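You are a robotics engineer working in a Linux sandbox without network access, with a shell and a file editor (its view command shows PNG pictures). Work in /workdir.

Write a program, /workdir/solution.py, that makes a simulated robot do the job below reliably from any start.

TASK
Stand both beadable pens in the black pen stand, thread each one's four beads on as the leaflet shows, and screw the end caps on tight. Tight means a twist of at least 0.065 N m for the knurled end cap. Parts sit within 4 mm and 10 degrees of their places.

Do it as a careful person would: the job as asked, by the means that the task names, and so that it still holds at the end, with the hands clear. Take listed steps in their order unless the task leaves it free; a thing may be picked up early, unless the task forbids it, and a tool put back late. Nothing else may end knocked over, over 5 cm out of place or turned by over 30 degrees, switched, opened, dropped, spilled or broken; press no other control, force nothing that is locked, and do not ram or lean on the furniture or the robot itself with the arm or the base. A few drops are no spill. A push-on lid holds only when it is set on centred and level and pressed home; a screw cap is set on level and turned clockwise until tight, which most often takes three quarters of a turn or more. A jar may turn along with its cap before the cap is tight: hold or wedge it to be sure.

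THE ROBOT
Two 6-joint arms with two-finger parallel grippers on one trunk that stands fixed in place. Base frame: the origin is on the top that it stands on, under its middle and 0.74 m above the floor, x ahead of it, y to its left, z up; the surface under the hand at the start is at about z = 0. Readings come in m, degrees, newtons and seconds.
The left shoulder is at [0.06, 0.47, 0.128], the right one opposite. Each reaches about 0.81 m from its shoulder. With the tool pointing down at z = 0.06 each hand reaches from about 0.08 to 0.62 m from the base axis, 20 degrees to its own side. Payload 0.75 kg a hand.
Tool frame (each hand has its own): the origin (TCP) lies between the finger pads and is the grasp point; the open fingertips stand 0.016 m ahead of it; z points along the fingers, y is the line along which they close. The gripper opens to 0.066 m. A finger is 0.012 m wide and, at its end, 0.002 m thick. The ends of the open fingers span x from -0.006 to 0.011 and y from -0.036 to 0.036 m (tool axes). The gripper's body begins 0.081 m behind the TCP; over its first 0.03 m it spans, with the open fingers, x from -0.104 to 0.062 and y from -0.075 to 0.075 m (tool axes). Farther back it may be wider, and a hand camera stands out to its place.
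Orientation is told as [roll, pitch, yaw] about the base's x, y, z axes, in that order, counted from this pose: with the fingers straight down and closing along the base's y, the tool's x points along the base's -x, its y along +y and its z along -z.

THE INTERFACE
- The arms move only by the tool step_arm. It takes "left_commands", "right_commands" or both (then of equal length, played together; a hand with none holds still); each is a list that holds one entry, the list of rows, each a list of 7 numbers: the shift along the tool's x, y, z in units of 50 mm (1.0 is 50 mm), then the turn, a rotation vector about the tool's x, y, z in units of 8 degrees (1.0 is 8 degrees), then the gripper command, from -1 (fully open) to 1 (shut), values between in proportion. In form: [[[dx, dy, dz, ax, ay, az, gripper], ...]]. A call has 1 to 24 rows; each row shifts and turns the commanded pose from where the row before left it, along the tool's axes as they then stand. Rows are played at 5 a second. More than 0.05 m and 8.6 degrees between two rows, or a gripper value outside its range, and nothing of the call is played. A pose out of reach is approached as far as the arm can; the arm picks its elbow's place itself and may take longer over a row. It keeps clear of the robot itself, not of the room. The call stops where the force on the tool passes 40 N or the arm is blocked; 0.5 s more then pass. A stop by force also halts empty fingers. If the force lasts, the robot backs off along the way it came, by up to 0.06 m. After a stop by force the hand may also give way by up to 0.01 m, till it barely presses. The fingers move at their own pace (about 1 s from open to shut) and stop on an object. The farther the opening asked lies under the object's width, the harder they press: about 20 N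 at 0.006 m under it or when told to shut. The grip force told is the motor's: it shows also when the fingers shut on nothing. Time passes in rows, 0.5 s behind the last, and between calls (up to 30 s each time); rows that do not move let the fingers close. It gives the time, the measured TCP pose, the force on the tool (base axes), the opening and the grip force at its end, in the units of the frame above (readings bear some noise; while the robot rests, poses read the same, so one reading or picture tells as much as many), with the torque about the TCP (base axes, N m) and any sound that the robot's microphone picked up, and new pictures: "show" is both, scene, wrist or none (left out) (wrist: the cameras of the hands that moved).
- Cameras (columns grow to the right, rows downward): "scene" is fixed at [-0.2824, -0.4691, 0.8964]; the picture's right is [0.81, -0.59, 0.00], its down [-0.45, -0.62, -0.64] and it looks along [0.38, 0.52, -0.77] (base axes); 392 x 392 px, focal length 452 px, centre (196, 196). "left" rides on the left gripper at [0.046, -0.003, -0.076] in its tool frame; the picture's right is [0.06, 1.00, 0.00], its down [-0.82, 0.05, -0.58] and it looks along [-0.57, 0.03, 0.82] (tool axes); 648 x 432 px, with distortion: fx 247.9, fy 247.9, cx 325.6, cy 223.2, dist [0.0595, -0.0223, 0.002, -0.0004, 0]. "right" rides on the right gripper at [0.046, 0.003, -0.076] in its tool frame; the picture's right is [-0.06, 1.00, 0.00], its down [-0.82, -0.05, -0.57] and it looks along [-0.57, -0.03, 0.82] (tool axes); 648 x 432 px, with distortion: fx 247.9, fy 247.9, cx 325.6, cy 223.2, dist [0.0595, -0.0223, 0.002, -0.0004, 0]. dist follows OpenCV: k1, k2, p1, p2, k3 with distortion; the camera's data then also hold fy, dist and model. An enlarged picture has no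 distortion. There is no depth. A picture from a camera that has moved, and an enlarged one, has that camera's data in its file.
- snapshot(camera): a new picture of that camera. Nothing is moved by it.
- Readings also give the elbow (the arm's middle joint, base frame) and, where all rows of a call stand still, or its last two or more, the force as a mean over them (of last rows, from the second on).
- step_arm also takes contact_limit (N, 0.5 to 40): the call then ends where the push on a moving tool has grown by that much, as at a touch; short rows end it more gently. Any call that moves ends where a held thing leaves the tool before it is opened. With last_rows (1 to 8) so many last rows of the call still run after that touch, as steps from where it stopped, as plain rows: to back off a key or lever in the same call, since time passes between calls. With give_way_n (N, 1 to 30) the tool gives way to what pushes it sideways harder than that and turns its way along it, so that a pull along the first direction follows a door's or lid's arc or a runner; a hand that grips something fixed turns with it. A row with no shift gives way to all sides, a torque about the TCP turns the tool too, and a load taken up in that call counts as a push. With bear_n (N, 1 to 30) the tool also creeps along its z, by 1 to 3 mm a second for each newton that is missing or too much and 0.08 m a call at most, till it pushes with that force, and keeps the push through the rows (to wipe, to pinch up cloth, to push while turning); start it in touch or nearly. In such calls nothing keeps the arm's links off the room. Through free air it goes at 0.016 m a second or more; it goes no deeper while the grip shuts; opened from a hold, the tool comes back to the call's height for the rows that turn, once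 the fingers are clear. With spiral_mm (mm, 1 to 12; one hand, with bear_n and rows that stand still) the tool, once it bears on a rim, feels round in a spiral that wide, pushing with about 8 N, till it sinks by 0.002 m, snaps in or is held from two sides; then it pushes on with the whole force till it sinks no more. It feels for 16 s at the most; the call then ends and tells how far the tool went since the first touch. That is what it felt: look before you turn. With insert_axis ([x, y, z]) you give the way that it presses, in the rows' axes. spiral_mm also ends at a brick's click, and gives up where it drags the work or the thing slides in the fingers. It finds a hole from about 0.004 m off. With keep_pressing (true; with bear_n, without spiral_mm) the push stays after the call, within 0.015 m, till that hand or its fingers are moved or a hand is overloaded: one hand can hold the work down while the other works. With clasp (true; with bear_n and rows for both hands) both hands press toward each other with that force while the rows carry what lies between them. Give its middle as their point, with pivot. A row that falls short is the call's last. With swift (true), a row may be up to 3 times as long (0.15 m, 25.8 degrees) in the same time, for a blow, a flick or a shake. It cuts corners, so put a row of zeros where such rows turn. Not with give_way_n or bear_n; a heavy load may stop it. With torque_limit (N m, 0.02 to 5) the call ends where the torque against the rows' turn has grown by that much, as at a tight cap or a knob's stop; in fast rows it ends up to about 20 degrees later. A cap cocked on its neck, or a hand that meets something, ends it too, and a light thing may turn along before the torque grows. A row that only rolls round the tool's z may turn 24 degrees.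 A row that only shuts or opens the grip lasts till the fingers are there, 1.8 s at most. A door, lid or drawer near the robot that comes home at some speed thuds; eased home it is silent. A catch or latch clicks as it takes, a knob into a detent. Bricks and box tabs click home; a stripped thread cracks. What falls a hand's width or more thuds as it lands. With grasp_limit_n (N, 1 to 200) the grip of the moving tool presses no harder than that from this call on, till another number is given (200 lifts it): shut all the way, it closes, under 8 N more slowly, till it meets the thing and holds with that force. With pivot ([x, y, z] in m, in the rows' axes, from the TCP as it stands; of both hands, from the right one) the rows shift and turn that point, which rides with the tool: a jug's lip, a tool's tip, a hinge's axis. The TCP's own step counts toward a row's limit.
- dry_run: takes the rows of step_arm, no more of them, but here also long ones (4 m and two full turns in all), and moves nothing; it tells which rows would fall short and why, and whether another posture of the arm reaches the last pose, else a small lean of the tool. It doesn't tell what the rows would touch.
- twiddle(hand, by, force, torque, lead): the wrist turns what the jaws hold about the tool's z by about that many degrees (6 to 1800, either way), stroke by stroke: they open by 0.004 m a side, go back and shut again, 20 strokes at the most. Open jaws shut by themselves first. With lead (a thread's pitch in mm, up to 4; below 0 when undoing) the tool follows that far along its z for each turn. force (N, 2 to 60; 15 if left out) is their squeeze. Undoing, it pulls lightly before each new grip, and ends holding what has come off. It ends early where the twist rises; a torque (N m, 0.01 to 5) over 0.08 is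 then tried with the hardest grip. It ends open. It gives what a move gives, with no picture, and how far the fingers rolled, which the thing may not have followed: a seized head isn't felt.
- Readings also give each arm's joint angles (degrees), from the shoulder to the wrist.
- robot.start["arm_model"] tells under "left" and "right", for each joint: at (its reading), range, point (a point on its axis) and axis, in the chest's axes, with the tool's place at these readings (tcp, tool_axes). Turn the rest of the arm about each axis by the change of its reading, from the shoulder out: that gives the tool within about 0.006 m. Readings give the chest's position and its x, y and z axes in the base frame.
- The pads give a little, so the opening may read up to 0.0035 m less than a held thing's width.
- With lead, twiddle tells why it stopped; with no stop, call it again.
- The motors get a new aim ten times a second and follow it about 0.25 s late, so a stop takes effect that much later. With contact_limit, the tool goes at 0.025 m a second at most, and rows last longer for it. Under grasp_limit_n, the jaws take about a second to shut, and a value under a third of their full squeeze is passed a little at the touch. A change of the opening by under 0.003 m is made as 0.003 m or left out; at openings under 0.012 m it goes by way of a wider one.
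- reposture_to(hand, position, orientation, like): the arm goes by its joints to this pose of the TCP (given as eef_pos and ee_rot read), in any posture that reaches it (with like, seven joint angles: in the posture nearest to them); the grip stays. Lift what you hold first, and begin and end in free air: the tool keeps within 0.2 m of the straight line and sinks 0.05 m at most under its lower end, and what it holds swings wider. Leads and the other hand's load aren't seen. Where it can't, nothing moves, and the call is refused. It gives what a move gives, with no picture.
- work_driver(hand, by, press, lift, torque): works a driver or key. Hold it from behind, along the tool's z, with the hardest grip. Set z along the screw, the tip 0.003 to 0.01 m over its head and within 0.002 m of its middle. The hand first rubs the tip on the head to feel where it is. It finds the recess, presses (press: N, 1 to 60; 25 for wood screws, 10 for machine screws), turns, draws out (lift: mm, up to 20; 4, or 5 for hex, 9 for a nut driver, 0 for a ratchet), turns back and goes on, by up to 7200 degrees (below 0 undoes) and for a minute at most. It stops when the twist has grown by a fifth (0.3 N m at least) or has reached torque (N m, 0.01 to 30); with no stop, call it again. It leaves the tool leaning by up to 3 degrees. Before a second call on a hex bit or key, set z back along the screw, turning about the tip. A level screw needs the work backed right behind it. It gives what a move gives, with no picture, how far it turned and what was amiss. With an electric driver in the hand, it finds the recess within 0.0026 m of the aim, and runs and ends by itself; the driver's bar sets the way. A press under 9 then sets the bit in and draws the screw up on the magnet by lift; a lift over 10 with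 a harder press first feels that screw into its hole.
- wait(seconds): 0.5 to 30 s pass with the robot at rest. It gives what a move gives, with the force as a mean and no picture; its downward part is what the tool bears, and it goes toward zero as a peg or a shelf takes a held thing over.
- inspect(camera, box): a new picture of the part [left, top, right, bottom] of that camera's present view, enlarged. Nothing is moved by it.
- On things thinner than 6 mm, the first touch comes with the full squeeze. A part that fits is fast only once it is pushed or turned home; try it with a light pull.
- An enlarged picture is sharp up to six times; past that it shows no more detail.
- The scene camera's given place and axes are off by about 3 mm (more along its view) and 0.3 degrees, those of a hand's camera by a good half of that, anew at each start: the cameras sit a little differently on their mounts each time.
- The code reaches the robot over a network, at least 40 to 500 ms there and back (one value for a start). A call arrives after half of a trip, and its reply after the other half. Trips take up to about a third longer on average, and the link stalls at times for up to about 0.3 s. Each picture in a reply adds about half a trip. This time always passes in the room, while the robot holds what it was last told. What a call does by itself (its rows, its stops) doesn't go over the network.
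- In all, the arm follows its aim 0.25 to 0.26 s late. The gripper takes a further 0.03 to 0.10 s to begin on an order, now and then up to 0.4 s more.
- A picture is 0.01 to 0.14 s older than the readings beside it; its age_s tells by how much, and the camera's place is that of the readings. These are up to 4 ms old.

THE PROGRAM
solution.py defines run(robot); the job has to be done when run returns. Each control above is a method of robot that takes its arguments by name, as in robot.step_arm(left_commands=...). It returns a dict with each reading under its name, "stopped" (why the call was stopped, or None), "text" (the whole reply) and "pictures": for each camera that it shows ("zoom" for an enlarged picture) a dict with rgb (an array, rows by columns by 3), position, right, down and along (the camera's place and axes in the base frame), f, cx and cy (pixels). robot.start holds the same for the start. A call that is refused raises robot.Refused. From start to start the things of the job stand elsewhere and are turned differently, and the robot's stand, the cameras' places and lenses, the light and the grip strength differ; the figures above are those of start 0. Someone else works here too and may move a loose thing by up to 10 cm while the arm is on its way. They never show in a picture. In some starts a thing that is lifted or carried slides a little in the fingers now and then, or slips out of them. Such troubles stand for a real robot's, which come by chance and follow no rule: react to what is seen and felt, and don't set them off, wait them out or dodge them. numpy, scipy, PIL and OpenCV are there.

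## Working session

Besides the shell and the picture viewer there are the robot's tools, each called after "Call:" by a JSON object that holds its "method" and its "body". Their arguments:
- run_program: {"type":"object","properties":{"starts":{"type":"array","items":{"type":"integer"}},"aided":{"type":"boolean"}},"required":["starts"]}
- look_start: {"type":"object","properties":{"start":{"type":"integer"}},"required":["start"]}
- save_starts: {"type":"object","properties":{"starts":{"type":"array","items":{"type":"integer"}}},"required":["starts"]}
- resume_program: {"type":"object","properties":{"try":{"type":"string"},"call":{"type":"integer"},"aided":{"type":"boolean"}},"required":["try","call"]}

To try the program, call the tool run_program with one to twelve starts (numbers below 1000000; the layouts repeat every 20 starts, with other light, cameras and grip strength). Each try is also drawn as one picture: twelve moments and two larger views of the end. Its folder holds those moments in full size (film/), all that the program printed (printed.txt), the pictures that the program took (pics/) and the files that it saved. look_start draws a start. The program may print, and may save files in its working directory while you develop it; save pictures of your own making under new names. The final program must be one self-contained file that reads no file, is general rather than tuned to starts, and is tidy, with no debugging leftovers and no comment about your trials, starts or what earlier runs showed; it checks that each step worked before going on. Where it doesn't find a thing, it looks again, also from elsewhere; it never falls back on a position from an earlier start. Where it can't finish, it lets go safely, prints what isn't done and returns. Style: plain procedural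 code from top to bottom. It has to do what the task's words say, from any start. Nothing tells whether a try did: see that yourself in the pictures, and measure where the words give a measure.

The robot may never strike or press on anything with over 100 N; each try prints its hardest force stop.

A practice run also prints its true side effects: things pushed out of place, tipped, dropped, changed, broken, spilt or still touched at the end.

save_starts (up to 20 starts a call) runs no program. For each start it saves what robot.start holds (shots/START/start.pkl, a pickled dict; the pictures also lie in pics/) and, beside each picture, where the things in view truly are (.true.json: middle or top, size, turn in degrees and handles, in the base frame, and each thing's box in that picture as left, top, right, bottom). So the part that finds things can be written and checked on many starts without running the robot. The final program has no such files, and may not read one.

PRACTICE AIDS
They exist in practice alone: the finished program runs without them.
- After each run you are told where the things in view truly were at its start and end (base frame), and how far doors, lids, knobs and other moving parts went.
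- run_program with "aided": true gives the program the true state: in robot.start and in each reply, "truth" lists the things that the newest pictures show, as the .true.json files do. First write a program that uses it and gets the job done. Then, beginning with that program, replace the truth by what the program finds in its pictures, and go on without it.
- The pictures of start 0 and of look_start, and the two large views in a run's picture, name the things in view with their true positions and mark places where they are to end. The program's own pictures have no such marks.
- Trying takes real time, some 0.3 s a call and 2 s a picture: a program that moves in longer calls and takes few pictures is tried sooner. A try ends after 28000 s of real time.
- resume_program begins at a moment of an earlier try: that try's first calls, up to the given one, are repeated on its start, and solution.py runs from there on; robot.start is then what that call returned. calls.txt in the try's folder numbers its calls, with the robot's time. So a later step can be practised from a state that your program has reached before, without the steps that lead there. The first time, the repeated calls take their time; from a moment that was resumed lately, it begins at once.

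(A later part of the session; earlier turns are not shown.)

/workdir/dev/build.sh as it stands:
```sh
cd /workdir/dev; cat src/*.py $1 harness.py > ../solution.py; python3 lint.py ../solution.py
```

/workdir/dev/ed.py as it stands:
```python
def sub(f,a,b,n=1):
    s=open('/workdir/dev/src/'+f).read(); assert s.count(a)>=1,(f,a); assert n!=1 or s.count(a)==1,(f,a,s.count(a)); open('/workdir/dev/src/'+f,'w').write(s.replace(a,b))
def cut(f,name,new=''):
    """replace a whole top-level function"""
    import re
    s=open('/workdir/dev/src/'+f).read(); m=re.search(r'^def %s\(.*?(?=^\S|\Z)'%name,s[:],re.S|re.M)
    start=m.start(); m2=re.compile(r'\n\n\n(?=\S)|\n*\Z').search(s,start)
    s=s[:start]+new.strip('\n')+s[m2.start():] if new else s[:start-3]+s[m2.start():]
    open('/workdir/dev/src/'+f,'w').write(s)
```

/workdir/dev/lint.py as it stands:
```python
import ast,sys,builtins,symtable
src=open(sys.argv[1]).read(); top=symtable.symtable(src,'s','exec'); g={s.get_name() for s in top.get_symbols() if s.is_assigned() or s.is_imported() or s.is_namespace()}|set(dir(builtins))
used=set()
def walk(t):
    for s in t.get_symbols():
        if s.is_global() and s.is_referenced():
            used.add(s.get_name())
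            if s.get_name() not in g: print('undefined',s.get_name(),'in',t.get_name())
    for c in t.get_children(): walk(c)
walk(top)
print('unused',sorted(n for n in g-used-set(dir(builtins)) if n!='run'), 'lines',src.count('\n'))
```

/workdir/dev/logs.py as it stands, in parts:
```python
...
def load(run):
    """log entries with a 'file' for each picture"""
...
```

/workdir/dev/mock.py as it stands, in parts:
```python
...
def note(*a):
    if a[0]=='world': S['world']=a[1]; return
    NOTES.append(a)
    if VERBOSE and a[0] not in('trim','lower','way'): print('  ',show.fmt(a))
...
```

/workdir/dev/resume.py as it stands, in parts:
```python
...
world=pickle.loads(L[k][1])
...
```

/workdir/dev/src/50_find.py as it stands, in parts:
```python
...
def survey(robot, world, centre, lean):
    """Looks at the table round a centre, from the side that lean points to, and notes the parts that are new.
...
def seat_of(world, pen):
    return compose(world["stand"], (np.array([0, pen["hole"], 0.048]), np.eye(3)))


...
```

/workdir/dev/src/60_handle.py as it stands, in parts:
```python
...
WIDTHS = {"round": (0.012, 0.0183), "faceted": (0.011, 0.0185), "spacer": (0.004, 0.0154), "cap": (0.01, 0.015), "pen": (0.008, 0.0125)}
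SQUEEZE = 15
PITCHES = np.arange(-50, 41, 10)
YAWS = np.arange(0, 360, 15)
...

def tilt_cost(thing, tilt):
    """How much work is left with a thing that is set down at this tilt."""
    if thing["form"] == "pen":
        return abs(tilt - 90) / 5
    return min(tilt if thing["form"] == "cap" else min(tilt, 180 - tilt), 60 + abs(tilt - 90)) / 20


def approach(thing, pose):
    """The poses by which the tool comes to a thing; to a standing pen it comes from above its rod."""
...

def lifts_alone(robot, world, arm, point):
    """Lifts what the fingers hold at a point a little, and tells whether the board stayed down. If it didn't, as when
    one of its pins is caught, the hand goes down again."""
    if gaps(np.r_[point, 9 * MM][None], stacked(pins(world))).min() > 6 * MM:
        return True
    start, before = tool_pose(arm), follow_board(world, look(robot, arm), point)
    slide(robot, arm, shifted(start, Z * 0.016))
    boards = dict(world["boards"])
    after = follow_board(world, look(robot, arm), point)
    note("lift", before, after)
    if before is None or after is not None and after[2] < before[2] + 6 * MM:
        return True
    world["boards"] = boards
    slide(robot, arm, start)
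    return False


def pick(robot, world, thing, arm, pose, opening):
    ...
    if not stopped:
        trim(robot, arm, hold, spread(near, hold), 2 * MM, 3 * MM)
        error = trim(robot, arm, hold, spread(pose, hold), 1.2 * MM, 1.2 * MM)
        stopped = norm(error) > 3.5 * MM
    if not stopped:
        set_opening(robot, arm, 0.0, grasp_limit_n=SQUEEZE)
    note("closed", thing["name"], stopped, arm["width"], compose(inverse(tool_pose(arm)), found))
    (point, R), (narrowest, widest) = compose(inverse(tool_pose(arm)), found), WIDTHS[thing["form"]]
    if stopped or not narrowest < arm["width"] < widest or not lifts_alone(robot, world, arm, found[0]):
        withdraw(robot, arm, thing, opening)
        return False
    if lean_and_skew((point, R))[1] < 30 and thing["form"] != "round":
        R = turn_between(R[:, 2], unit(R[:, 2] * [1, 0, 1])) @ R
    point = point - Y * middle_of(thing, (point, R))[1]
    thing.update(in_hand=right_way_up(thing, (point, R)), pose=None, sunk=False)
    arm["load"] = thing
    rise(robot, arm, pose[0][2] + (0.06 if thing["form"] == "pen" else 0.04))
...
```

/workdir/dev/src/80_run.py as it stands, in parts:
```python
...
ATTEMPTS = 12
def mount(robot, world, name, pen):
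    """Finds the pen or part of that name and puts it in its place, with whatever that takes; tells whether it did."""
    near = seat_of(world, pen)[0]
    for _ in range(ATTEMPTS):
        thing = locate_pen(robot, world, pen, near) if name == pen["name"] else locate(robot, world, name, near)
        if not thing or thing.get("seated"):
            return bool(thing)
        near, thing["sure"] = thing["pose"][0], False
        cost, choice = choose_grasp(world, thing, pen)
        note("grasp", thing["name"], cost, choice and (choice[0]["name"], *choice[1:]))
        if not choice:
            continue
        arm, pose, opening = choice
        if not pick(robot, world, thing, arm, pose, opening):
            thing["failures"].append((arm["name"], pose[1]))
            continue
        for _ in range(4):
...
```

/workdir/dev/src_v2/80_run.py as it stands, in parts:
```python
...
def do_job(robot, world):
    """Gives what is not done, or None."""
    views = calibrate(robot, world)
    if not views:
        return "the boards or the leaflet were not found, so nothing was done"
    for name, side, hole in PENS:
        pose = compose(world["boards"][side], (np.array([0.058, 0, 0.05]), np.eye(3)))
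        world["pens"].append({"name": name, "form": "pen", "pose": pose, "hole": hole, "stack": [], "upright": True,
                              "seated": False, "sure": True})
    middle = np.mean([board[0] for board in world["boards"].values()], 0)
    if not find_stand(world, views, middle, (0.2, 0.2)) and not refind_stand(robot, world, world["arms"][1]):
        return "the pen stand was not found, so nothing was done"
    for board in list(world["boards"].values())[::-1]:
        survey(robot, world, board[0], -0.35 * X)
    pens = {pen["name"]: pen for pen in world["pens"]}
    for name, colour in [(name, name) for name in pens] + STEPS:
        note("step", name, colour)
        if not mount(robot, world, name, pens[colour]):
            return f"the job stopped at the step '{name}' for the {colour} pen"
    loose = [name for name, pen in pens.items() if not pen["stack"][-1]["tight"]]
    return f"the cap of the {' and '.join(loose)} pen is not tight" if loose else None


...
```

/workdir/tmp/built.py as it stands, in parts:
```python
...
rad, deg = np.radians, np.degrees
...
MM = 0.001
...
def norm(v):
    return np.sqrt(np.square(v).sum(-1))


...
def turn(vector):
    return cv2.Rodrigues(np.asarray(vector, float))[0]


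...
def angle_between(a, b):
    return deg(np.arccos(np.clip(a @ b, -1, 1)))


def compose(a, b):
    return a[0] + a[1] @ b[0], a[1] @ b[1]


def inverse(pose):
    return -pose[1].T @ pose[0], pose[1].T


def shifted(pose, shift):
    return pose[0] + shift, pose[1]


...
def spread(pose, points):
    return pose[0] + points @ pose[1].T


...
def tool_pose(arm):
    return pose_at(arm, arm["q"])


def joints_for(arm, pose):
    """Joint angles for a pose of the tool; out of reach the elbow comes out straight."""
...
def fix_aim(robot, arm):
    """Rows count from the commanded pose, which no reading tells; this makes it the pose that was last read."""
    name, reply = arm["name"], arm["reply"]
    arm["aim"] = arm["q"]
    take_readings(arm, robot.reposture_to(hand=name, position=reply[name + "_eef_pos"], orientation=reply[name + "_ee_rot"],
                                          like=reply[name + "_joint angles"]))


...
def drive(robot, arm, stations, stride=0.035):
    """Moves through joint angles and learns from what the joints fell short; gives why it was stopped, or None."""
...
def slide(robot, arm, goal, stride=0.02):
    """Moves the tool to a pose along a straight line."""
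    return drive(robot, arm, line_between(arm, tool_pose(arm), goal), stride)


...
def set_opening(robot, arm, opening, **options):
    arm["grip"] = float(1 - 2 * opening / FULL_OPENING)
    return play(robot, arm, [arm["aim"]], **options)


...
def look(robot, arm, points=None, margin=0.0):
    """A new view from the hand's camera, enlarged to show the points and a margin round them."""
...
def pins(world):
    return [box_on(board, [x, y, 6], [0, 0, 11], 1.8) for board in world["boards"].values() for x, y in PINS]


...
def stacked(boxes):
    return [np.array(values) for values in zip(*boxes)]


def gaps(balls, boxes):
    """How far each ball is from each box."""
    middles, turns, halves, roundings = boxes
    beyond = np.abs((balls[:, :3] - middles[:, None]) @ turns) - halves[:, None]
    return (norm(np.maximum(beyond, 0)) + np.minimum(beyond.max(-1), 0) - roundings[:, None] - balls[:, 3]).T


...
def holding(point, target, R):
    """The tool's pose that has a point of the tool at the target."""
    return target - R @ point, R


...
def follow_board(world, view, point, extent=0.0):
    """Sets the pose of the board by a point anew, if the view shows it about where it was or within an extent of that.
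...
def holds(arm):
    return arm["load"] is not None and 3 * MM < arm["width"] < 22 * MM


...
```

```bash
cd /workdir/dev; head -5 ../runs/031_start10/calls.txt | cut -c1-200; head -3 ../runs/031_start10/printed.txt | cut -c1-300; python3 show.py 027_start10 step,closed | head -20; python3 - <<'E'
from logs import *
L=load('031_start10')
for i,e in enumerate(L[:40]):
    print(i,e[0],str(e[1])[:100] if e[0]!='state' else '', e[2] and e[2].get('clock'))
E
```

```text
1 0.8 s reposture_to
2 2.0 s step_arm
3 2.9 s reposture_to
4 4.0 s step_arm
5 5.2 s step_arm
shut [187.3 103.1  24.5] [-0.5, 1.1, 4.2] [-0.03, -0.02, 0.01] w 16.2 L [0.5, -0.4, -0.2]  ('yel', 193, 105, 13, -161.0, 3) ('bea', 202, 137, 25, -93.0, 0)
[0.19 0.11 0.01] (array([0.21, 0.15, 0.02]), array([[ 0.31,  0.87, -0.37],
       [ 0.56, -0.48, -0.67],
99 c73 t108 step pink pink
112 c80 t129 closed pink False w10.8 (1.7 0.2 25.3) lean2 skew1
182 c116 t173 step teal teal
197 c125 t190 closed teal False w11.1 (2.4 -0.2 25.2) lean2 skew-0
243 c148 t219 step blue teal
266 c162 t252 closed blue False w16.8 (2.3 1.1 8.2) lean-0 skew1
315 c185 t276 step purple pink
335 c197 t293 closed purple False w16.8 (3.2 0.4 9.4) lean0 skew0
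385 c220 t317 step yellow teal
405 c232 t345 closed yellow False w16.5 (2.1 -0.0 10.0) lean7 skew-0
412 t352 STOP step_arm stopped in row 20 (right hand): the held thing left the tool; the commanded pose is now the measured one
465 t418 STOP step_arm None
466 t418 STOP step_arm None
467 t419 STOP step_arm None
547 t502 STOP step_arm None
548 t503 STOP step_arm None
549 t504 STOP step_arm None
cpu 164 pictures 311
0 start {} 0.0
1 state  None
2 note ('step', 'resumed') None
3 inspect {'camera': 'right', 'box': [0, 0, 648, 432]} None
4 step_arm {'right_commands': [[[0.0, 0.0, 0.0, 0.0, 0.0, 0.0, 1.0]]], 'grasp_limit_n': 200} 346.7
5 step_arm {'left_commands': [[[0.0, 0.0, 0.0, 0.0, 0.0, 0.0, 1.0]]]} 350.2
6 note ('way', 0.003, [array([ 0.02, -0.49,  1.76, -0.03,  1.84,  0.03]), array([-0.18, -0.11,  2.11,  0.27 None
7 step_arm {'left_commands': [[[0.008528919782913036, 0.04796756972674343, 0.356881036314709, -0.21929178504242 354.3
8 step_arm {'left_commands': [[[0.12092766410876199, -0.24342130358966263, 0.02236559608173344, 0.2484387961463 359.8
9 step_arm {'left_commands': [[[-0.14131408970606996, 0.03901015345656844, 0.1168266494498793, -0.0802953592736 362.2
10 step_arm {'left_commands': [[[0.1584902464869281, -0.009015502436592326, 0.129795993599357, 0.003619426389841 363.3
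11 step_arm {'left_commands': [[[0.18398028709369185, 0.012263840643513269, 0.10665181492602205, -0.022576928036 364.2
12 step_arm {'left_commands': [[[0.11983671798497464, -0.01593527643468373, 0.09024323323109873, 0.0195789064308 365.1
13 snapshot {'camera': 'scene'} None
14 step_arm {'right_commands': [[[0.018360751124101293, -0.04133945983952218, -0.11036240620409407, -0.146617112 366.8
15 inspect {'camera': 'right', 'box': [100, 100, 500, 400]} None
16 step_arm {'right_commands': [[[0.0320848502872112, 0.003920544677539217, -0.02729154029826271, 0.172518253690 368.9
17 step_arm {'right_commands': [[[-0.005946481989331787, -0.02923992815567128, 0.03251007211895418, -0.156906681 371.2
18 inspect {'camera': 'right', 'box': [215, 115, 442, 267]} None
19 snapshot {'camera': 'scene'} None
20 state  None
```

View /workdir/tmp/m.png

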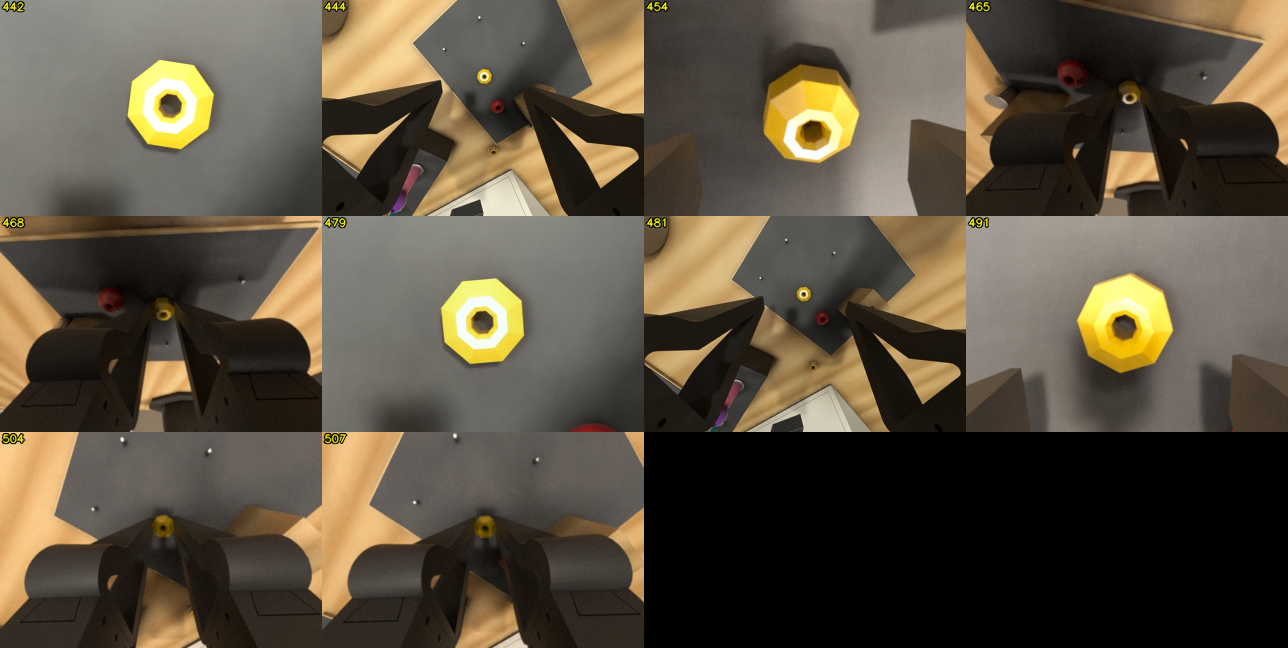

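```bash
cd /workdir/dev; cat > exp_pin6.py <<'E'
def _say(tag, arm):
    r = arm['reply']; n = arm['name']; p, R = tool_pose(arm)
    T = [(t['name'][:3], *[round(float(v), 1) for v in np.array(t['centre']) * 1000], t.get('yaw'), t.get('tilt')) for t in r.get('truth') or [] if 'yellow' in t['name'] or ('board' in t['name'] and t['centre'][1] > -0.1)]
    print(tag, np.round(p * 1000, 1), r[n + '_force'], r[n + '_moment'][2], 'w %.1f' % (arm['width'] * 1000), 'L', r['left_force'][2], (r['stopped'] or '')[:50], *T)

TIPS = np.array([3, 0, 16]) * MM

def resumed(robot, world, last):
    helper, arm = world['arms']
    set_opening(robot, arm, 0.0, grasp_limit_n=200); _say('shut', arm)
    start = tool_pose(arm)
    pin = min((box[0] for box in pins(world)), key=lambda pin: norm(pin - spread(start, Z * 0.011)))
    pivot = spread(inverse(start), pin)
    R = Rotation.from_matrix(np.array([[0.31, 0.87, -0.37], [0.56, -0.48, -0.67], [-0.77, 0, -0.64]])).as_matrix()
    pose = np.array([0.2134, 0.1531, 0.0185]), R
    set_opening(robot, helper, 0.0)
    drive(robot, helper, [joints_for(helper, shifted(pose, np.array([0.03, 0.06, 0.08])))])
    for depth in (-25, -5, 5, 9):
        slide(robot, helper, shifted(pose, -Z * depth * MM)); _say('press %d' % depth, helper)
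    def at(a, up): return joints_for(arm, holding(pivot, pin + Z * up * MM, turn(Z * rad(a)) @ start[1]))
    for cycle in range(14):
        up = (tool_pose(arm)[0][2] - start[0][2]) / MM + 5
        stopped = drive(robot, arm, [at(a, up) for k in range(3) for a in (-15, -30, -15, 0, 15, 30, 15, 0)])
        arm['reply']['truth'] = robot.inspect(camera='right', box=[200, 100, 450, 260]).get('truth')
        _say('cycle %d' % cycle, arm)
        if stopped or tool_pose(arm)[0][2] > start[0][2] + 0.013: break
    look(robot, arm, spread(tool_pose(arm), Z * 0.011), 0.03)
E
python3 resume.py 027_start10 405 exp_pin6.py
```

```text
resume try 027_start10 call 232 ('step', 'yellow', 'teal') 345.1
```

Call:
{"method": "resume_program", "body": {"try": "027_start10", "call": 232, "aided": true}}

```text
start 10: the program ran to its end; ended at 378 s after 13 calls; force stops 0; side effects: pen left board is still touched; picture: runs/036_start10/film.png
truly, at the start (base frame, m): black pen stand middle [0.246, -0.069, 0.024], turned 112.0 degrees; pink beadable pen middle [0.258, 0.135, 0.078], turned -90.0 degrees; purple round bead middle [0.303, -0.279, 0.008], turned 24.0 degrees; white faceted bead middle [0.127, -0.218, 0.013], turned 93.0 degrees; red round bead middle [0.234, 0.094, 0.014], turned 177.0 degrees; teal beadable pen middle [0.258, -0.245, 0.078], turned -90.0 degrees; blue round bead middle [0.173, 0.045, 0.008], turned -6.0 degrees; yellow faceted bead middle [0.193, 0.103, 0.013], turned -158.0 degrees; silver spacer bead middle [0.138, -0.277, 0.01], turned 1.0 degrees; green round bead middle [0.221, -0.187, 0.014], turned 179.0 degrees; knurled end cap middle [0.289, 0.122, 0.013], turned -172.0 degrees; knurled end cap middle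 [0.122, -0.337, 0.007], turned 179.0 degrees; pink t-shirt middle [0.462, -0.511, 0.026], its own corners (two of the hem, then the upper outer ends) [[0.48, -0.518, 0.001], [0.446, -0.46, 0.001], [0.424, -0.424, 0.005], [0.529, -0.584, 0.001]], the middle of its top edge [0.461, -0.396, 0.001], 24% lying open; bead board middle [0.2, -0.245, 0.025], turned -90.0 degrees; beaded pens leaflet middle [0.443, -0.163, 0.133], turned -90.0 degrees; folded teal t-shirt middle [0.397, 0.828, 0.031], turned -90.0 degrees
truly, at the end (base frame, m): black pen stand middle [0.246, -0.069, 0.024], turned 112.0 degrees; pink beadable pen middle [0.231, -0.032, 0.076], turned -159.0 degrees; purple round bead middle [0.231, -0.032, 0.089], turned -82.0 degrees; gold spacer bead middle [0.297, 0.046, 0.004], turned -73.0 degrees; white faceted bead middle [0.126, -0.218, 0.013], turned 93.0 degrees; red round bead middle [0.195, 0.15, 0.014], turned 168.0 degrees; teal beadable pen middle [0.261, -0.106, 0.076], turned -69.0 degrees; blue round bead middle [0.261, -0.105, 0.089], turned -52.0 degrees; yellow faceted bead middle [0.19, 0.104, 0.014], turned -170.0 degrees; silver spacer bead middle [0.137, -0.277, 0.01], turned 1.0 degrees; green round bead middle [0.22, -0.187, 0.014], turned 179.0 degrees; knurled end cap middle [0.302, 0.115, 0.007], turned -95.0 degrees; knurled end cap middle [0.122, -0.337, 0.007], turned 179.0 degrees; bead board middle [0.201, 0.135, 0.025], turned -95.0 degrees; bead board middle [0.199, -0.245, 0.025], turned -90.0 degrees; beaded pens leaflet middle [0.443, -0.163, 0.133], turned -90.0 degrees
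shut [187.  102.9  24.6] [-0.1, 0.4, 3.7] 0.03 w 16.2 L 0.6  ('yel', 193.0, 105.0, 13.0, -161.0, 3) ('bea', 202.0, 137.0, 25.0, -93.0, 0)
press -25 [214.  153.1  42.8] [-1.3, 0.0, 0.9] 0.01 w 0.0 L 0.9  ('yel', 193.0, 106.0, 13.0, -161.0, 3) ('bea', 202.0, 137.0, 25.0, -93.0, 0)
press -5 [213.5 153.4  23.4] [0.5, -0.6, 0.9] -0.03 w 0.0 L 0.9  ('yel', 193.0, 106.0, 13.0, -161.0, 3) ('bea', 202.0, 137.0, 25.0, -93.0, 0)
press 5 [214.6 149.5  22.6] [-1.2, 3.4, 16.0] 0.12 w 0.0 L 16.0  ('yel', 193.0, 106.0, 13.0, -161.0, 3) ('bea', 202.0, 137.0, 25.0, -93.0, 0)
press 9 [214.7 149.1  22.4] [-2.9, 8.4, 23.7] 0.27 w 0.0 L 23.7  ('yel', 193.0, 106.0, 13.0, -161.0, 3) ('bea', 202.0, 137.0, 25.0, -93.0, 0)
cycle 0 [187.1 102.9  28.9] [-1.1, -3.1, -1.5] -0.01 w 15.9 L 20.6  ('yel', 191.0, 104.0, 13.0, -167.0, 2) ('bea', 202.0, 136.0, 25.0, -94.0, 0)
cycle 1 [188.1 103.3  38.4] [1.2, 1.8, -0.4] 0.02 w 0.0 L 1.7 stopped in row 24 (right hand): the held thing lef ('yel', 190.0, 104.0, 14.0, -168.0, 6) ('bea', 201.0, 135.0, 25.0, -95.0, 0)
```

```bash
cd /workdir/dev; sh build.sh; cat logs.py lib.py | head -60; cat > an_stage.py <<'E'
from lib import *
import glob, os
for d in sorted(glob.glob('../runs/0[23]*')):
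    run=os.path.basename(d)
    if int(run[:3])<22 or not os.path.exists(d+'/log.pkl'): continue
    try: L=load(run)
    except Exception as ex: continue
    inh=None
    for i,e in enumerate(L):
        if e[0]!='note': continue
        n=e[1]
        if n[0]=='load': inh=n[2]
        if n[0]=='closed': inh=n[4]
        if n[0]=='set down' and n[2][1]:
            pose=compose(n[2][1][0],inh); 
            nxt=next((f[1] for f in L[i+1:] if f[0]=='note' and f[1][0] in('examined','set down','lost') and f[1][1]==n[1]),None)
            t=angle_between(pose[1][:,2],Z)
            if nxt and nxt[0]=='examined':
                print(run,i,n[1],'at',np.round(pose[0]*1000),'tilt %.0f az %.0f'%(t,deg(np.arctan2(*pose[1][1::-1,2]))),'->','tilt %.0f az %.0f'%(angle_between(nxt[2][1][:,2],Z),deg(np.arctan2(*nxt[2][1][1::-1,2]))),'moved',np.round((nxt[2][0]-pose[0])*1000,1))
E
python3 an_stage.py
```

```text
unused [] lines 1891
import pickle, glob, numpy as np, cv2, os
np.set_printoptions(precision=2, suppress=True, linewidth=200)
def load(run):
    """log entries with a 'file' for each picture"""
    d = run if os.path.isdir(run) else '/workdir/runs/' + run
    if os.path.exists(d + '/log2.pkl'): return pickle.load(open(d + '/log2.pkl', 'rb'))
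    L = pickle.load(open(d + '/log.pkl', 'rb'))
    files = {int(cv2.imread(f)[::7, ::7].sum()): os.path.abspath(f) for f in sorted(glob.glob(d + '/pics/*.png'))}
    for e in L:
        if e[2]:
            for c in e[2].get('pictures', {}).values(): c['file'] = files.get(c['sum'])
    pickle.dump(L, open(d + '/log2.pkl', 'wb'))
    return L
def filled(r):
    r = dict(r)
    if 'pictures' in r: r['pictures'] = {k: dict(c, rgb=cv2.imread(c['file'])[..., ::-1].copy()) for k, c in r['pictures'].items()}
    return r
def sheet(ims, out='/workdir/tmp/m.png', cols=3, w=None, labels=None):
    if w: ims = [cv2.resize(i, (w, int(i.shape[0] * w / i.shape[1])), interpolation=cv2.INTER_AREA if i.shape[1] > w else cv2.INTER_CUBIC) for i in ims]
    H = max(i.shape[0] for i in ims); W = max(i.shape[1] for i in ims)
    M = np.zeros((H * ((len(ims) + cols - 1) // cols), W * cols, 3), np.uint8)
    for k, i in enumerate(ims):
        i = np.clip(i, 0, 255).astype(np.uint8)
        if i.ndim == 2: i = np.dstack([i] * 3)
        M[k // cols * H:k // cols * H + i.shape[0], k % cols * W:k % cols * W + i.shape[1]] = i
        if labels:
            for j, line in enumerate(str(labels[k]).split('\n')):
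                for th, c in ((2, (0, 0, 0)), (1, (255, 255, 0))): cv2.putText(M, line, (k % cols * W + 2, k // cols * H + 10 + 11 * j), 0, 0.36, c, th, cv2.LINE_AA)
    cv2.imwrite(out, M[..., ::-1])
import glob, types, sys
from logs import *
src = ''.join(open(f).read() for f in sorted(glob.glob('/workdir/dev/src/*.py')))
open('/workdir/tmp/built.py', 'w').write(src)
exec(compile(src, '/workdir/tmp/built.py', 'exec'), globals())
def arms_of(L):
    robot = types.SimpleNamespace(start=L[0][2])
    return {n: new_arm(robot, n) for n in ('left', 'right')}
def views_of(L, arms=None):
    """(index, last note, arm, picture entry) for each inspect, with the arms' readings kept up to date"""
    arms = arms or arms_of(L); tag = None
    for i, e in enumerate(L):
        if e[0] == 'note': tag = e[1]
        elif 'left_eef_pos' in e[2]:
            for a in arms.values(): take_readings(a, e[2])
        elif e[0] == 'inspect': yield i, tag, arms[e[1]['camera']], e[2]
def getview(arm, r): return view_of(arm, filled(r)['pictures']['zoom'])
def overlay(view, shape=None, pose=None, im=None, colour=(0, 255, 0), step=6, mask=False):
    im = (255 * (view['rgb'] / 255.) ** .8).astype(np.uint8) if im is None else im
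    if mask: im[cv2.morphologyEx(view['hidden'], cv2.MORPH_GRADIENT, np.ones((2, 2))) > 0] = (255, 0, 255)
    if shape:
        for u in edges_of(view, shape, pose, step)[1]:
            if np.abs(u).max() < 2000: cv2.circle(im, tuple(np.round(u * 16).astype(int)), 12, colour, -1, cv2.LINE_AA, 4)
    return im
022_start1 390 purple at [120.   0.   9.] tilt 0 az -135 -> tilt 3 az -83 moved [ 1.8 -1.4  0.3]
022_start2 934 red at [120.  40.   9.] tilt 2 az 102 -> tilt 1 az 180 moved [-3.9 -0.9 -1.3]
022_start2 1151 cap at [120. -61.   8.] tilt 2 az 90 -> tilt 0 az -90 moved [-0.9 -1.2 -1.6]
023_start0 913 cap at [ 60. -60.   8.] tilt 0 az -15 -> tilt 0 az -90 moved [ 0.2  2.9 -1.5]
023_start0 960 cap at [   0. -100.    8.] tilt 6 az 58 -> tilt 0 az -90 moved [-2.   3.9 -1.5]
023_start1 722 white at [120.   0.   9.] tilt 24 az 164 -> tilt 12 az -11 moved [ 3.1 -2.1  1.8]
023_start12 852 cap at [  80. -180.   10.] tilt 24 az 172 -> tilt 0 az -90 moved [ 1.2 -3.7 -2.7]
023_start3 377 purple at [  40. -120.    9.] tilt 1 az 165 -> tilt 0 az -90 moved [ 1.2 -2.3 -1.3]
023_start3 887 cap at [240. -60.   8.] tilt 1 az 120 -> tilt 0 az -90 moved [ 1.3 -0.6 -1.4]
023_start4 860 cap at [ 120. -140.   10.] tilt 36 az -17 -> tilt 0 az -90 moved [-2.5  1.4  1.3]
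023_start4 965 cap at [ 120. -200.    9.] tilt 1 az -120 -> tilt 0 az -90 moved [-0.7 -3.1  1.9]
023_start5 880 cap at [  80. -180.   10.] tilt 21 az 176 -> tilt 0 az -90 moved [-1.8 -3.6 -1.4]
023_start5 1104 cap at [120.   0.  10.] tilt 26 az -119 -> tilt 0 az -90 moved [ 2.   1.7 -2.6]
023_start7 336 purple at [240.   0.   9.] tilt 0 az -165 -> tilt 0 az -90 moved [ 0.4 -1.  -2.2]
023_start7 1081 cap at [240.   0.   8.] tilt 3 az -30 -> tilt 0 az -90 moved [ 1.8  1.6 -0.7]
023_start8 1062 cap at [ 20. 120.  10.] tilt 55 az 178 -> tilt 93 az -176 moved [ 0.5  1.  -1.9]
023_start8 1122 cap at [ 20. 200.  10.] tilt 38 az 165 -> tilt 0 az -90 moved [ 5.5 -0.6 -2.6]
026_start13 924 red at [321. 238.   9.] tilt 10 az -132 -> tilt 0 az -90 moved [-1.4  2.8 -1.3]
026_start4 824 cap at [ 122. -136.   10.] tilt 33 az -11 -> tilt 0 az -90 moved [-6.5  0.2 -3.5]
027_start1 837 white at [118.  -2.   9.] tilt 24 az 164 -> tilt 0 az -90 moved [ 5.4 -0.1 -1. ]
027_start16 854 red at [136. -86.   9.] tilt 12 az 167 -> tilt 0 az -90 moved [ 3.3 -1.1 -0.6]
027_start17 395 purple at [119.  -7.  11.] tilt 17 az -168 -> tilt 47 az 0 moved [-9.1 -0.9 -2.9]
027_start17 736 silver at [159. -67.   5.] tilt 2 az -45 -> tilt 90 az -50 moved [116.7  -8.6   3.3]
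027_start17 926 silver at [  79. -127.    7.] tilt 18 az -178 -> tilt 0 az -90 moved [-0.3 -1.3 -3. ]
027_start17 1169 green at [  79. -127.   10.] tilt 19 az -177 -> tilt 0 az -90 moved [ 2.8 -0.8 -2.9]
027_start17 1642 cap at [159. -47.   9.] tilt 18 az 12 -> tilt 0 az -90 moved [-3.7  0.3 -0.6]
027_start6 710 silver at [142. -62.   5.] tilt 3 az 168 -> tilt 0 az -90 moved [ 0.4 -1.  -0.3]
027_start6 1087 cap at [102.  58.   8.] tilt 93 az -15 -> tilt 88 az -17 moved [3.2 1.  0.2]
027_start7 333 purple at [247.  -5.  10.] tilt 22 az -165 -> tilt 0 az -90 moved [ 3.6  2.6 -2.9]
035_start12 1138 cap at [288. 298.   8.] tilt 0 az -152 -> tilt 0 az -90 moved [-2.7 -0.2  0.2]
035_start17 1209 cap at [158. -48.   9.] tilt 18 az 14 -> tilt 0 az -90 moved [-4.1 -2.3 -2.3]
035_start18 327 blue at [176.  76.  10.] tilt 32 az -29 -> tilt 90 az -30 moved [ 7.1 -1.6 -2.8]
035_start18 478 blue at [-65.  96.  10.] tilt 150 az -160 -> tilt 71 az -152 moved [11.4  6.3 -3. ]
035_start18 1473 cap at [116. 134.  16.] tilt 48 az 15 -> tilt 90 az 9 moved [ 9.5  5.  -2.8]
035_start18 1559 cap at [116. 134.  16.] tilt 53 az -0 -> tilt 90 az 4 moved [ 7.4 -0.2 -2.8]
035_start18 1655 cap at [116. 134.  16.] tilt 32 az 14 -> tilt 0 az -90 moved [-2.9 -1.3 -4.3]
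035_start5 1262 cap at [122.  26.   9.] tilt 16 az -119 -> tilt 0 az -90 moved [-3.6  2.8 -1.4]
035_start6 599 silver at [ 223. -142.   13.] tilt 22 az -13 -> tilt 0 az -90 moved [-1.3  1.5 -3. ]
035_start6 1226 cap at [285. 298.   8.] tilt 91 az 60 -> tilt 92 az 59 moved [ 1.7 -3.2  0.7]
```

```bash
cd /workdir/dev; rm -rf src_v5; cp -r src src_v5; python3 - <<'E'
from ed import *
sub('60_handle.py','SQUEEZE = 15\n','TOPPLING = {"round": 22, "faceted": 28, "spacer": 40, "cap": 36}  # let go at a greater tilt, a part falls onto its side\nSQUEEZE = 15\n')
cut('60_handle.py','tilt_cost','''
def tilt_cost(thing, tilt):
    """How much work is left with a thing that is set down at this tilt."""
    if thing["form"] == "pen":
        return abs(tilt - 90) / 5
    off_end = tilt if thing["form"] == "cap" else min(tilt, 180 - tilt)
    return off_end / 20 if off_end < TOPPLING[thing["form"]] else 3 + abs(tilt - 90) / 30
''')
cut('60_handle.py','lifts_alone','''
def lifts_alone(robot, world, arm, thing):
    """Lifts the gripped thing a little, and tells whether the board stayed down. If it didn't, as when one of its
    pins is caught, the hand goes down again."""
    point = thing["pose"][0]
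    if not thing["snags"] and gaps(np.r_[point, 9 * MM][None], stacked(pins(world))).min() > 6 * MM:
        return True
    start, before = tool_pose(arm), follow_board(world, look(robot, arm), point)
    slide(robot, arm, shifted(start, Z * 0.016))
    after = follow_board({"boards": dict(world["boards"])}, look(robot, arm), point)
    note("lift", before, after)
    if (not thing["snags"]) if before is None else (after is not None and after[2] < before[2] + 6 * MM):
        return True
    thing["snags"] += 1
    slide(robot, arm, start)
    return False
''')
sub('60_handle.py','lifts_alone(robot, world, arm, found[0])','lifts_alone(robot, world, arm, thing)')
E
grep -n '"failures"' src/*.py; grep -n '"places"' src/*.py
```

```text
src/50_find.py:155:                part = {"name": name_of(view, form, pose), "form": form, "sure": False, "failures": [], "places": []}
src/60_handle.py:46:    return sum(name == arm["name"] and norm(turn_of(R @ other.T)) < rad(22) for name, other in thing["failures"])
src/80_run.py:25:            thing["failures"].append((arm["name"], pose[1]))
src/80_run.py:32:            thing["failures"].append((arm["name"], R))
src/80_run.py:56:                              "seated": False, "sure": True, "failures": [], "places": []})
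src/50_find.py:155:                part = {"name": name_of(view, form, pose), "form": form, "sure": False, "failures": [], "places": []}
src/50_find.py:177:        weighed = weigh(view, part["pose"][0], [part["form"]] if part["places"] else forms_left(world))
src/60_handle.py:209:            chosen.append((costs[k] + 2 * sum(norm(spots[k] - other) < 0.04 for other in arm["load"]["places"]), spots[k]))
src/60_handle.py:245:            thing["places"].append(thing["pose"][0])
src/80_run.py:56:                              "seated": False, "sure": True, "failures": [], "places": []})
```

```bash
cd /workdir/dev; python3 - <<'E'
from ed import *
sub('60_handle.py','thing["snags"] += 1','thing["snags"].append(point)')
sub('50_find.py','"form": form, "sure": False, "failures": [], "places": []}','"form": form, "sure": False, "places": []}')
sub('80_run.py','"seated": False, "sure": True, "failures": [], "places": []})','"seated": False, "sure": True})')
sub('80_run.py','''    near = seat_of(world, pen)[0]
    for _ in range(ATTEMPTS):''','''    near, history = seat_of(world, pen)[0], {"failures": [], "places": [], "snags": []}
    for _ in range(ATTEMPTS):''')
sub('80_run.py','''        near, thing["sure"] = thing["pose"][0], False
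''','''        near = thing["pose"][0]
        thing.update(history, sure=False)
''')
sub('80_run.py','''            thing["failures"].append((arm["name"], pose[1]))
            continue
''','''            if len(thing["snags"]) > 3:
                return False
            thing["failures"].append((arm["name"], pose[1]))
            survey(robot, world, near * [1, 1, 0], -0.35 * X)
            continue
''')
E
sh build.sh; cat mock.py | head -80
```

```text
unused [] lines 1897
"""Kinematic mock with oracle vision: mock.py first last [v]"""
import lib, time, copy
from lib import *
import show
START=filled(load('020_start1')[0][2])
NOTES=[]; VERBOSE=len(sys.argv)>3
def note(*a):
    if a[0]=='world': S['world']=a[1]; return
    NOTES.append(a)
    if VERBOSE and a[0] not in('trim','lower','way'): print('  ',show.fmt(a))
S={}
def layout(rng):
    bx,by=rng.choice([.1,.15,.2,.25,.3]),rng.choice([.085,.135,.185])
    boards={'left':level_pose(bx,by,0,0),'right':level_pose(bx,by-.38,0,0)}
    yaw=rad(rng.uniform(-22,22))
    stand=level_pose(np.clip(bx+rng.uniform(-.01,.05),.12,.30),by-.19+rng.uniform(-.015,.015),0,yaw)
    leaf=level_pose(bx+rng.uniform(.2,.24),by-.19+rng.uniform(-.12,.12),0,rad(rng.uniform(-10,10)))
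    w=dict(busy=[],boards=boards,stand=stand,leaflet=leaf,arms=S['arms'],parts=[],pens=[dict(name=n,form='pen',stack=[],sunk=True,pose=compose(boards[s],(np.array([.058,0,.05]),np.eye(3)))) for n,s in(('pink','left'),('teal','right'))])
    for side,names in(('left','red blue yellow gold cap'),('right','green purple white silver cap')):
        for n in names.split():
            while True:
                p=boards[side][0]+[rng.uniform(-.12,.13),rng.uniform(-.11,.11),0]; p[2]=floor_under(w,p)
                f=FORMS[n]; t=0 if rng.random()<.55 else {'round':rng.uniform(35,90),'faceted':rng.choice([49,90]),'spacer':rng.choice([30,90]),'cap':rng.choice([90,90,180])}[f]
                R=turn(Z*rng.uniform(0,7))@turn(Y*rad(t)); part=dict(name=n,form=f)
                lev=all(floor_under(w,p+o)==p[2] for o in ring(8,0,8)); p[2]+=lowest(part,R)
                g=gaps(np.r_[p,.009][None],obstacles(w))[0,3:].min()
                if lev and p[2]<.03 and g>.001: break
            w['parts'].append(dict(part,pose=(p,R)))
    return w
class Robot:
    class Refused(Exception): pass
    def __init__(s,rng):
        s.start=START; s.rng=rng; s.arms={n:new_arm(s,n) for n in('left','right')}; S['arms']=list(s.arms.values()); s.clock=0; s.calls=0; s.worst=(1,None)
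        for a in s.arms.values(): a['cmd']=tool_pose(a); a['held']=None
        s.w=layout(rng)
    def reply(s,text=''):
        r={'stopped':None,'text':text,'clock':s.clock}; s.calls+=1
        for n,a in s.arms.items():
            p,R=tool_pose(a); r.update({n+'_eef_pos':list(p),n+'_ee_rot':list(Rotation.from_matrix(R@DOWN).as_euler('xyz',degrees=True)),n+'_grip_width':a['width'],n+'_force':[0,0,0],n+'_joint angles':[0]*7,n+'_moment':[0,0,0.04+s.rng.normal()*.022+(max(0,(a['cap']['spun']-1070)*.0018) if a.get('cap') else 0)]})
            if a['held']: a['held']['pose']=compose((p,R),a['in'])
        return r
    def reposture_to(s,hand,**k): a=s.arms[hand]; a['cmd']=tool_pose(a); return s.reply()
    def wait(s,seconds): return s.reply()
    def twiddle(s,hand,**k): s.release(s.arms[hand]); s.arms[hand]['cmd']=tool_pose(s.arms[hand]); return s.reply('rose to the torque')
    def release(s,a):
        t=a['held']; a['held']=None
        if not t: return
        p,R=t['pose']; tilt=angle_between(R[:,2],Z)
        if t['form']=='pen':
            for h in(.04,-.04):
                seat=compose(s.w['stand'],(np.array([0,h,.048]),np.eye(3)))
                if norm((p-seat[0])[:2])<.006 and tilt<10: t['pose']=seat; t['sunk']=True; return
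            tilt=95
        for pen in s.w['pens']:
            if t['form']!='pen' and norm((p-pen['pose'][0])[:2])<.004 and p[2]>.1:
                if min(tilt,180-tilt)>10: print('  tilted on rod',t['name'],tilt)
                t['pose']=spread(pen['pose'],Z*(stack_height(pen)+HALF_HEIGHT[t['form']])),np.eye(3); pen['stack'].append(t); s.w['parts']=[x for x in s.w['parts'] if x is not t]; return
        f=t['form']; low=min(tilt,180-tilt)
        new={'round':0 if low<28 else low,'faceted':0 if low<35 else 49 if low<70 else 90,'spacer':0 if low<58 else 90,'cap':0 if low<43 else 90,'pen':85}[f]
        new=new if tilt<90 else 180-new
        R=turn(Z*np.arctan2(R[1,2],R[0,2]))@turn(Y*rad(new)); t['sunk']=False
        t['pose']=np.r_[p[:2],floor_under(s.w,p)+lowest(t,R)],R; s.staged=getattr(s,'staged',[])+[t['name']]
    def step_arm(s,grasp_limit_n=None,**k):
        (key,(rows,)),=k.items(); a=s.arms[key.split('_')[0]]
        assert 1<=len(rows)<=24
        for r in rows:
            assert norm(np.array(r[:3]))<=1.0001 and norm(np.array(r[3:6]))*8<=(24 if norm(np.array(r[:5]))<1e-9 else 8.6) and -1<=r[6]<=1,r
            a['cmd']=compose(a['cmd'],(np.array(r[:3])*.05,turn(rad(8)*np.array(r[3:6])))); s.clock+=.2
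            aim=joints_for(a,a['cmd']); (_,R),piv,axs=links(a,aim); sag=SAG*np.cross(axs,piv[5]+.1*R[:,2]-piv)[:,2]; band=FRICTION+.55*np.abs(sag)
            rest=aim-sag+rad(.15)*s.rng.normal(size=6); q5=a['q'][5]; a['q']=np.clip(a['q'],rest-band,rest+band)
            if a.get('cap'): a['cap']['spun']+=deg(a['q'][5]-q5)
            if (a['q']<a['limits'][:,0]).any() or (a['q']>a['limits'][:,1]).any(): print('  LIMIT',a['name'],deg(a['q']))
            if a['held']: a['held']['pose']=compose(tool_pose(a),a['in'])
            near=[t for t in s.w['parts']+s.w['pens'] if t is not a['held'] and norm(t['pose'][0]-tool_pose(a)[0])>(.03 if t['form']!='pen' else 0) and not(t['form']=='pen' and norm((t['pose'][0]-tool_pose(a)[0])[:2])<.035)]
            c=clearance(a,a['q'],hand_balls(a['width']),obstacles(dict(s.w,parts=[t for t in near if t['form']!='pen'],pens=[t for t in near if t['form']=='pen'])))
            if c<s.worst[0]: s.worst=c,show.fmt(NOTES[-1]) if NOTES else ''
        want=(1-r[6])/2*.066; s.clock+=.6
        if want>.003: a['cap']=None
        if want<.003 and not a['held']:
            for pen in s.w['pens']:
```

```bash
cd /workdir/dev; cat > an_slip.py <<'E'
from lib import *
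import glob, os, sys
for d in sorted(glob.glob('../runs/0*')):
    run=os.path.basename(d)
    if int(run[:3])<int(sys.argv[1]) or not os.path.exists(d+'/log.pkl'): continue
    try: L=pickle.load(open(d+'/log.pkl','rb'))
    except Exception as ex: continue
    step=None; t0=0; clock=0
    for i,e in enumerate(L):
        if e[2]: clock=e[2].get('clock',clock)
        if e[0]=='note':
            n=e[1]
            if n[0]=='step': step=n[1]
            if n[0]=='closed': t0=clock
            last=n[0]
        elif e[2] and e[2].get('stopped') and 'left the tool' in e[2]['stopped']:
            a='left' if 'left_commands' in e[1] else 'right'
            print(run,i,step,'after',last,'%.0f s after closing'%(clock-t0),np.round(np.array(e[2][a+'_eef_pos'])*1000),e[2]['stopped'][:20])
E
python3 an_slip.py 15
```

```text
022_start2 973 red after mount 3 s after closing [112.  40.  84.] stopped in row 1 (le
023_start1 425 yellow after mount 5 s after closing [176. 125. 150.] stopped in row 8 (le
023_start7 570 gold after mount 13 s after closing [188.   5. 196.] stopped in row 1 (le
023_start8 935 cap after set down 13 s after closing [114. -10.  60.] stopped in row 8 (le
023_start9 706 gold after mount 3 s after closing [174. 240. 127.] stopped in row 4 (le
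023_start9 1222 white after mount 5 s after closing [ 176. -119.  191.] stopped in row 4 (ri
024_start4 93 resumed after trim 952 s after closing [252.   9. 160.] stopped in row 3 (ri
024_start4 104 resumed after trim 968 s after closing [250.   8. 162.] stopped in row 3 (ri
024_start4 124 resumed after trim 985 s after closing [257.   9. 164.] stopped in row 3 (ri
027_start1 441 yellow after mount 6 s after closing [187. 121. 188.] stopped in row 8 (le
027_start1 625 gold after mount 5 s after closing [185.  37. 166.] stopped in row 11 (l
027_start10 412 yellow after mount 7 s after closing [304. -92. 188.] stopped in row 20 (r
027_start6 571 silver after trim 98 s after closing [ 216. -111.   26.] stopped in row 1 (ri
031_start10 17 resumed after way 371 s after closing [189. 100.  43.] stopped in row 6 (ri
034_start10 7 resumed after step 365 s after closing [206.  87.  25.] stopped in row 6 (ri
035_start10 517 yellow after way 6 s after closing [278. -13. 144.] stopped in row 9 (ri
035_start18 407 blue after way 30 s after closing [ 60. 156. 221.] stopped in row 14 (l
035_start8 1241 cap after way 6 s after closing [ 171. -134.  196.] stopped in row 6 (ri
036_start10 13 resumed after step 377 s after closing [190. 100.  40.] stopped in row 24 (r
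```

```bash
cd /workdir/dev; cat > f_drop.py <<'E'


# ---- fault injection (practice only) ----
_DROPS = {"pink": 1, "teal": 1}
_CHANCE = 0.4
STEPS = []
_play, _rng = play, []
def play(robot, arm, aims, **options):
    if not _rng: _rng.append(np.random.default_rng(int(robot.start["pictures"]["left"]["rgb"].sum())))
    load, rng = arm["load"], _rng[0]
    if load and holds(arm) and _DROPS.get(load["name"]) and arm["grip"] > 0.9 and len(aims) > 2 and rng.random() < _CHANCE:
        _DROPS[load["name"]] -= 1
        _play(robot, arm, aims[:rng.integers(2, len(aims) + 1)])
        note("drop", load["name"], np.round(tool_pose(arm)[0] * 1000))
        for grip in (0.3, 1.0):
            arm["grip"] = grip
            _play(robot, arm, [arm["aim"]])
        fix_aim(robot, arm)
        return "the held thing left the tool"
    return _play(robot, arm, aims, **options)
E
sh build.sh f_drop.py
```

```text
unused [] lines 1917
```

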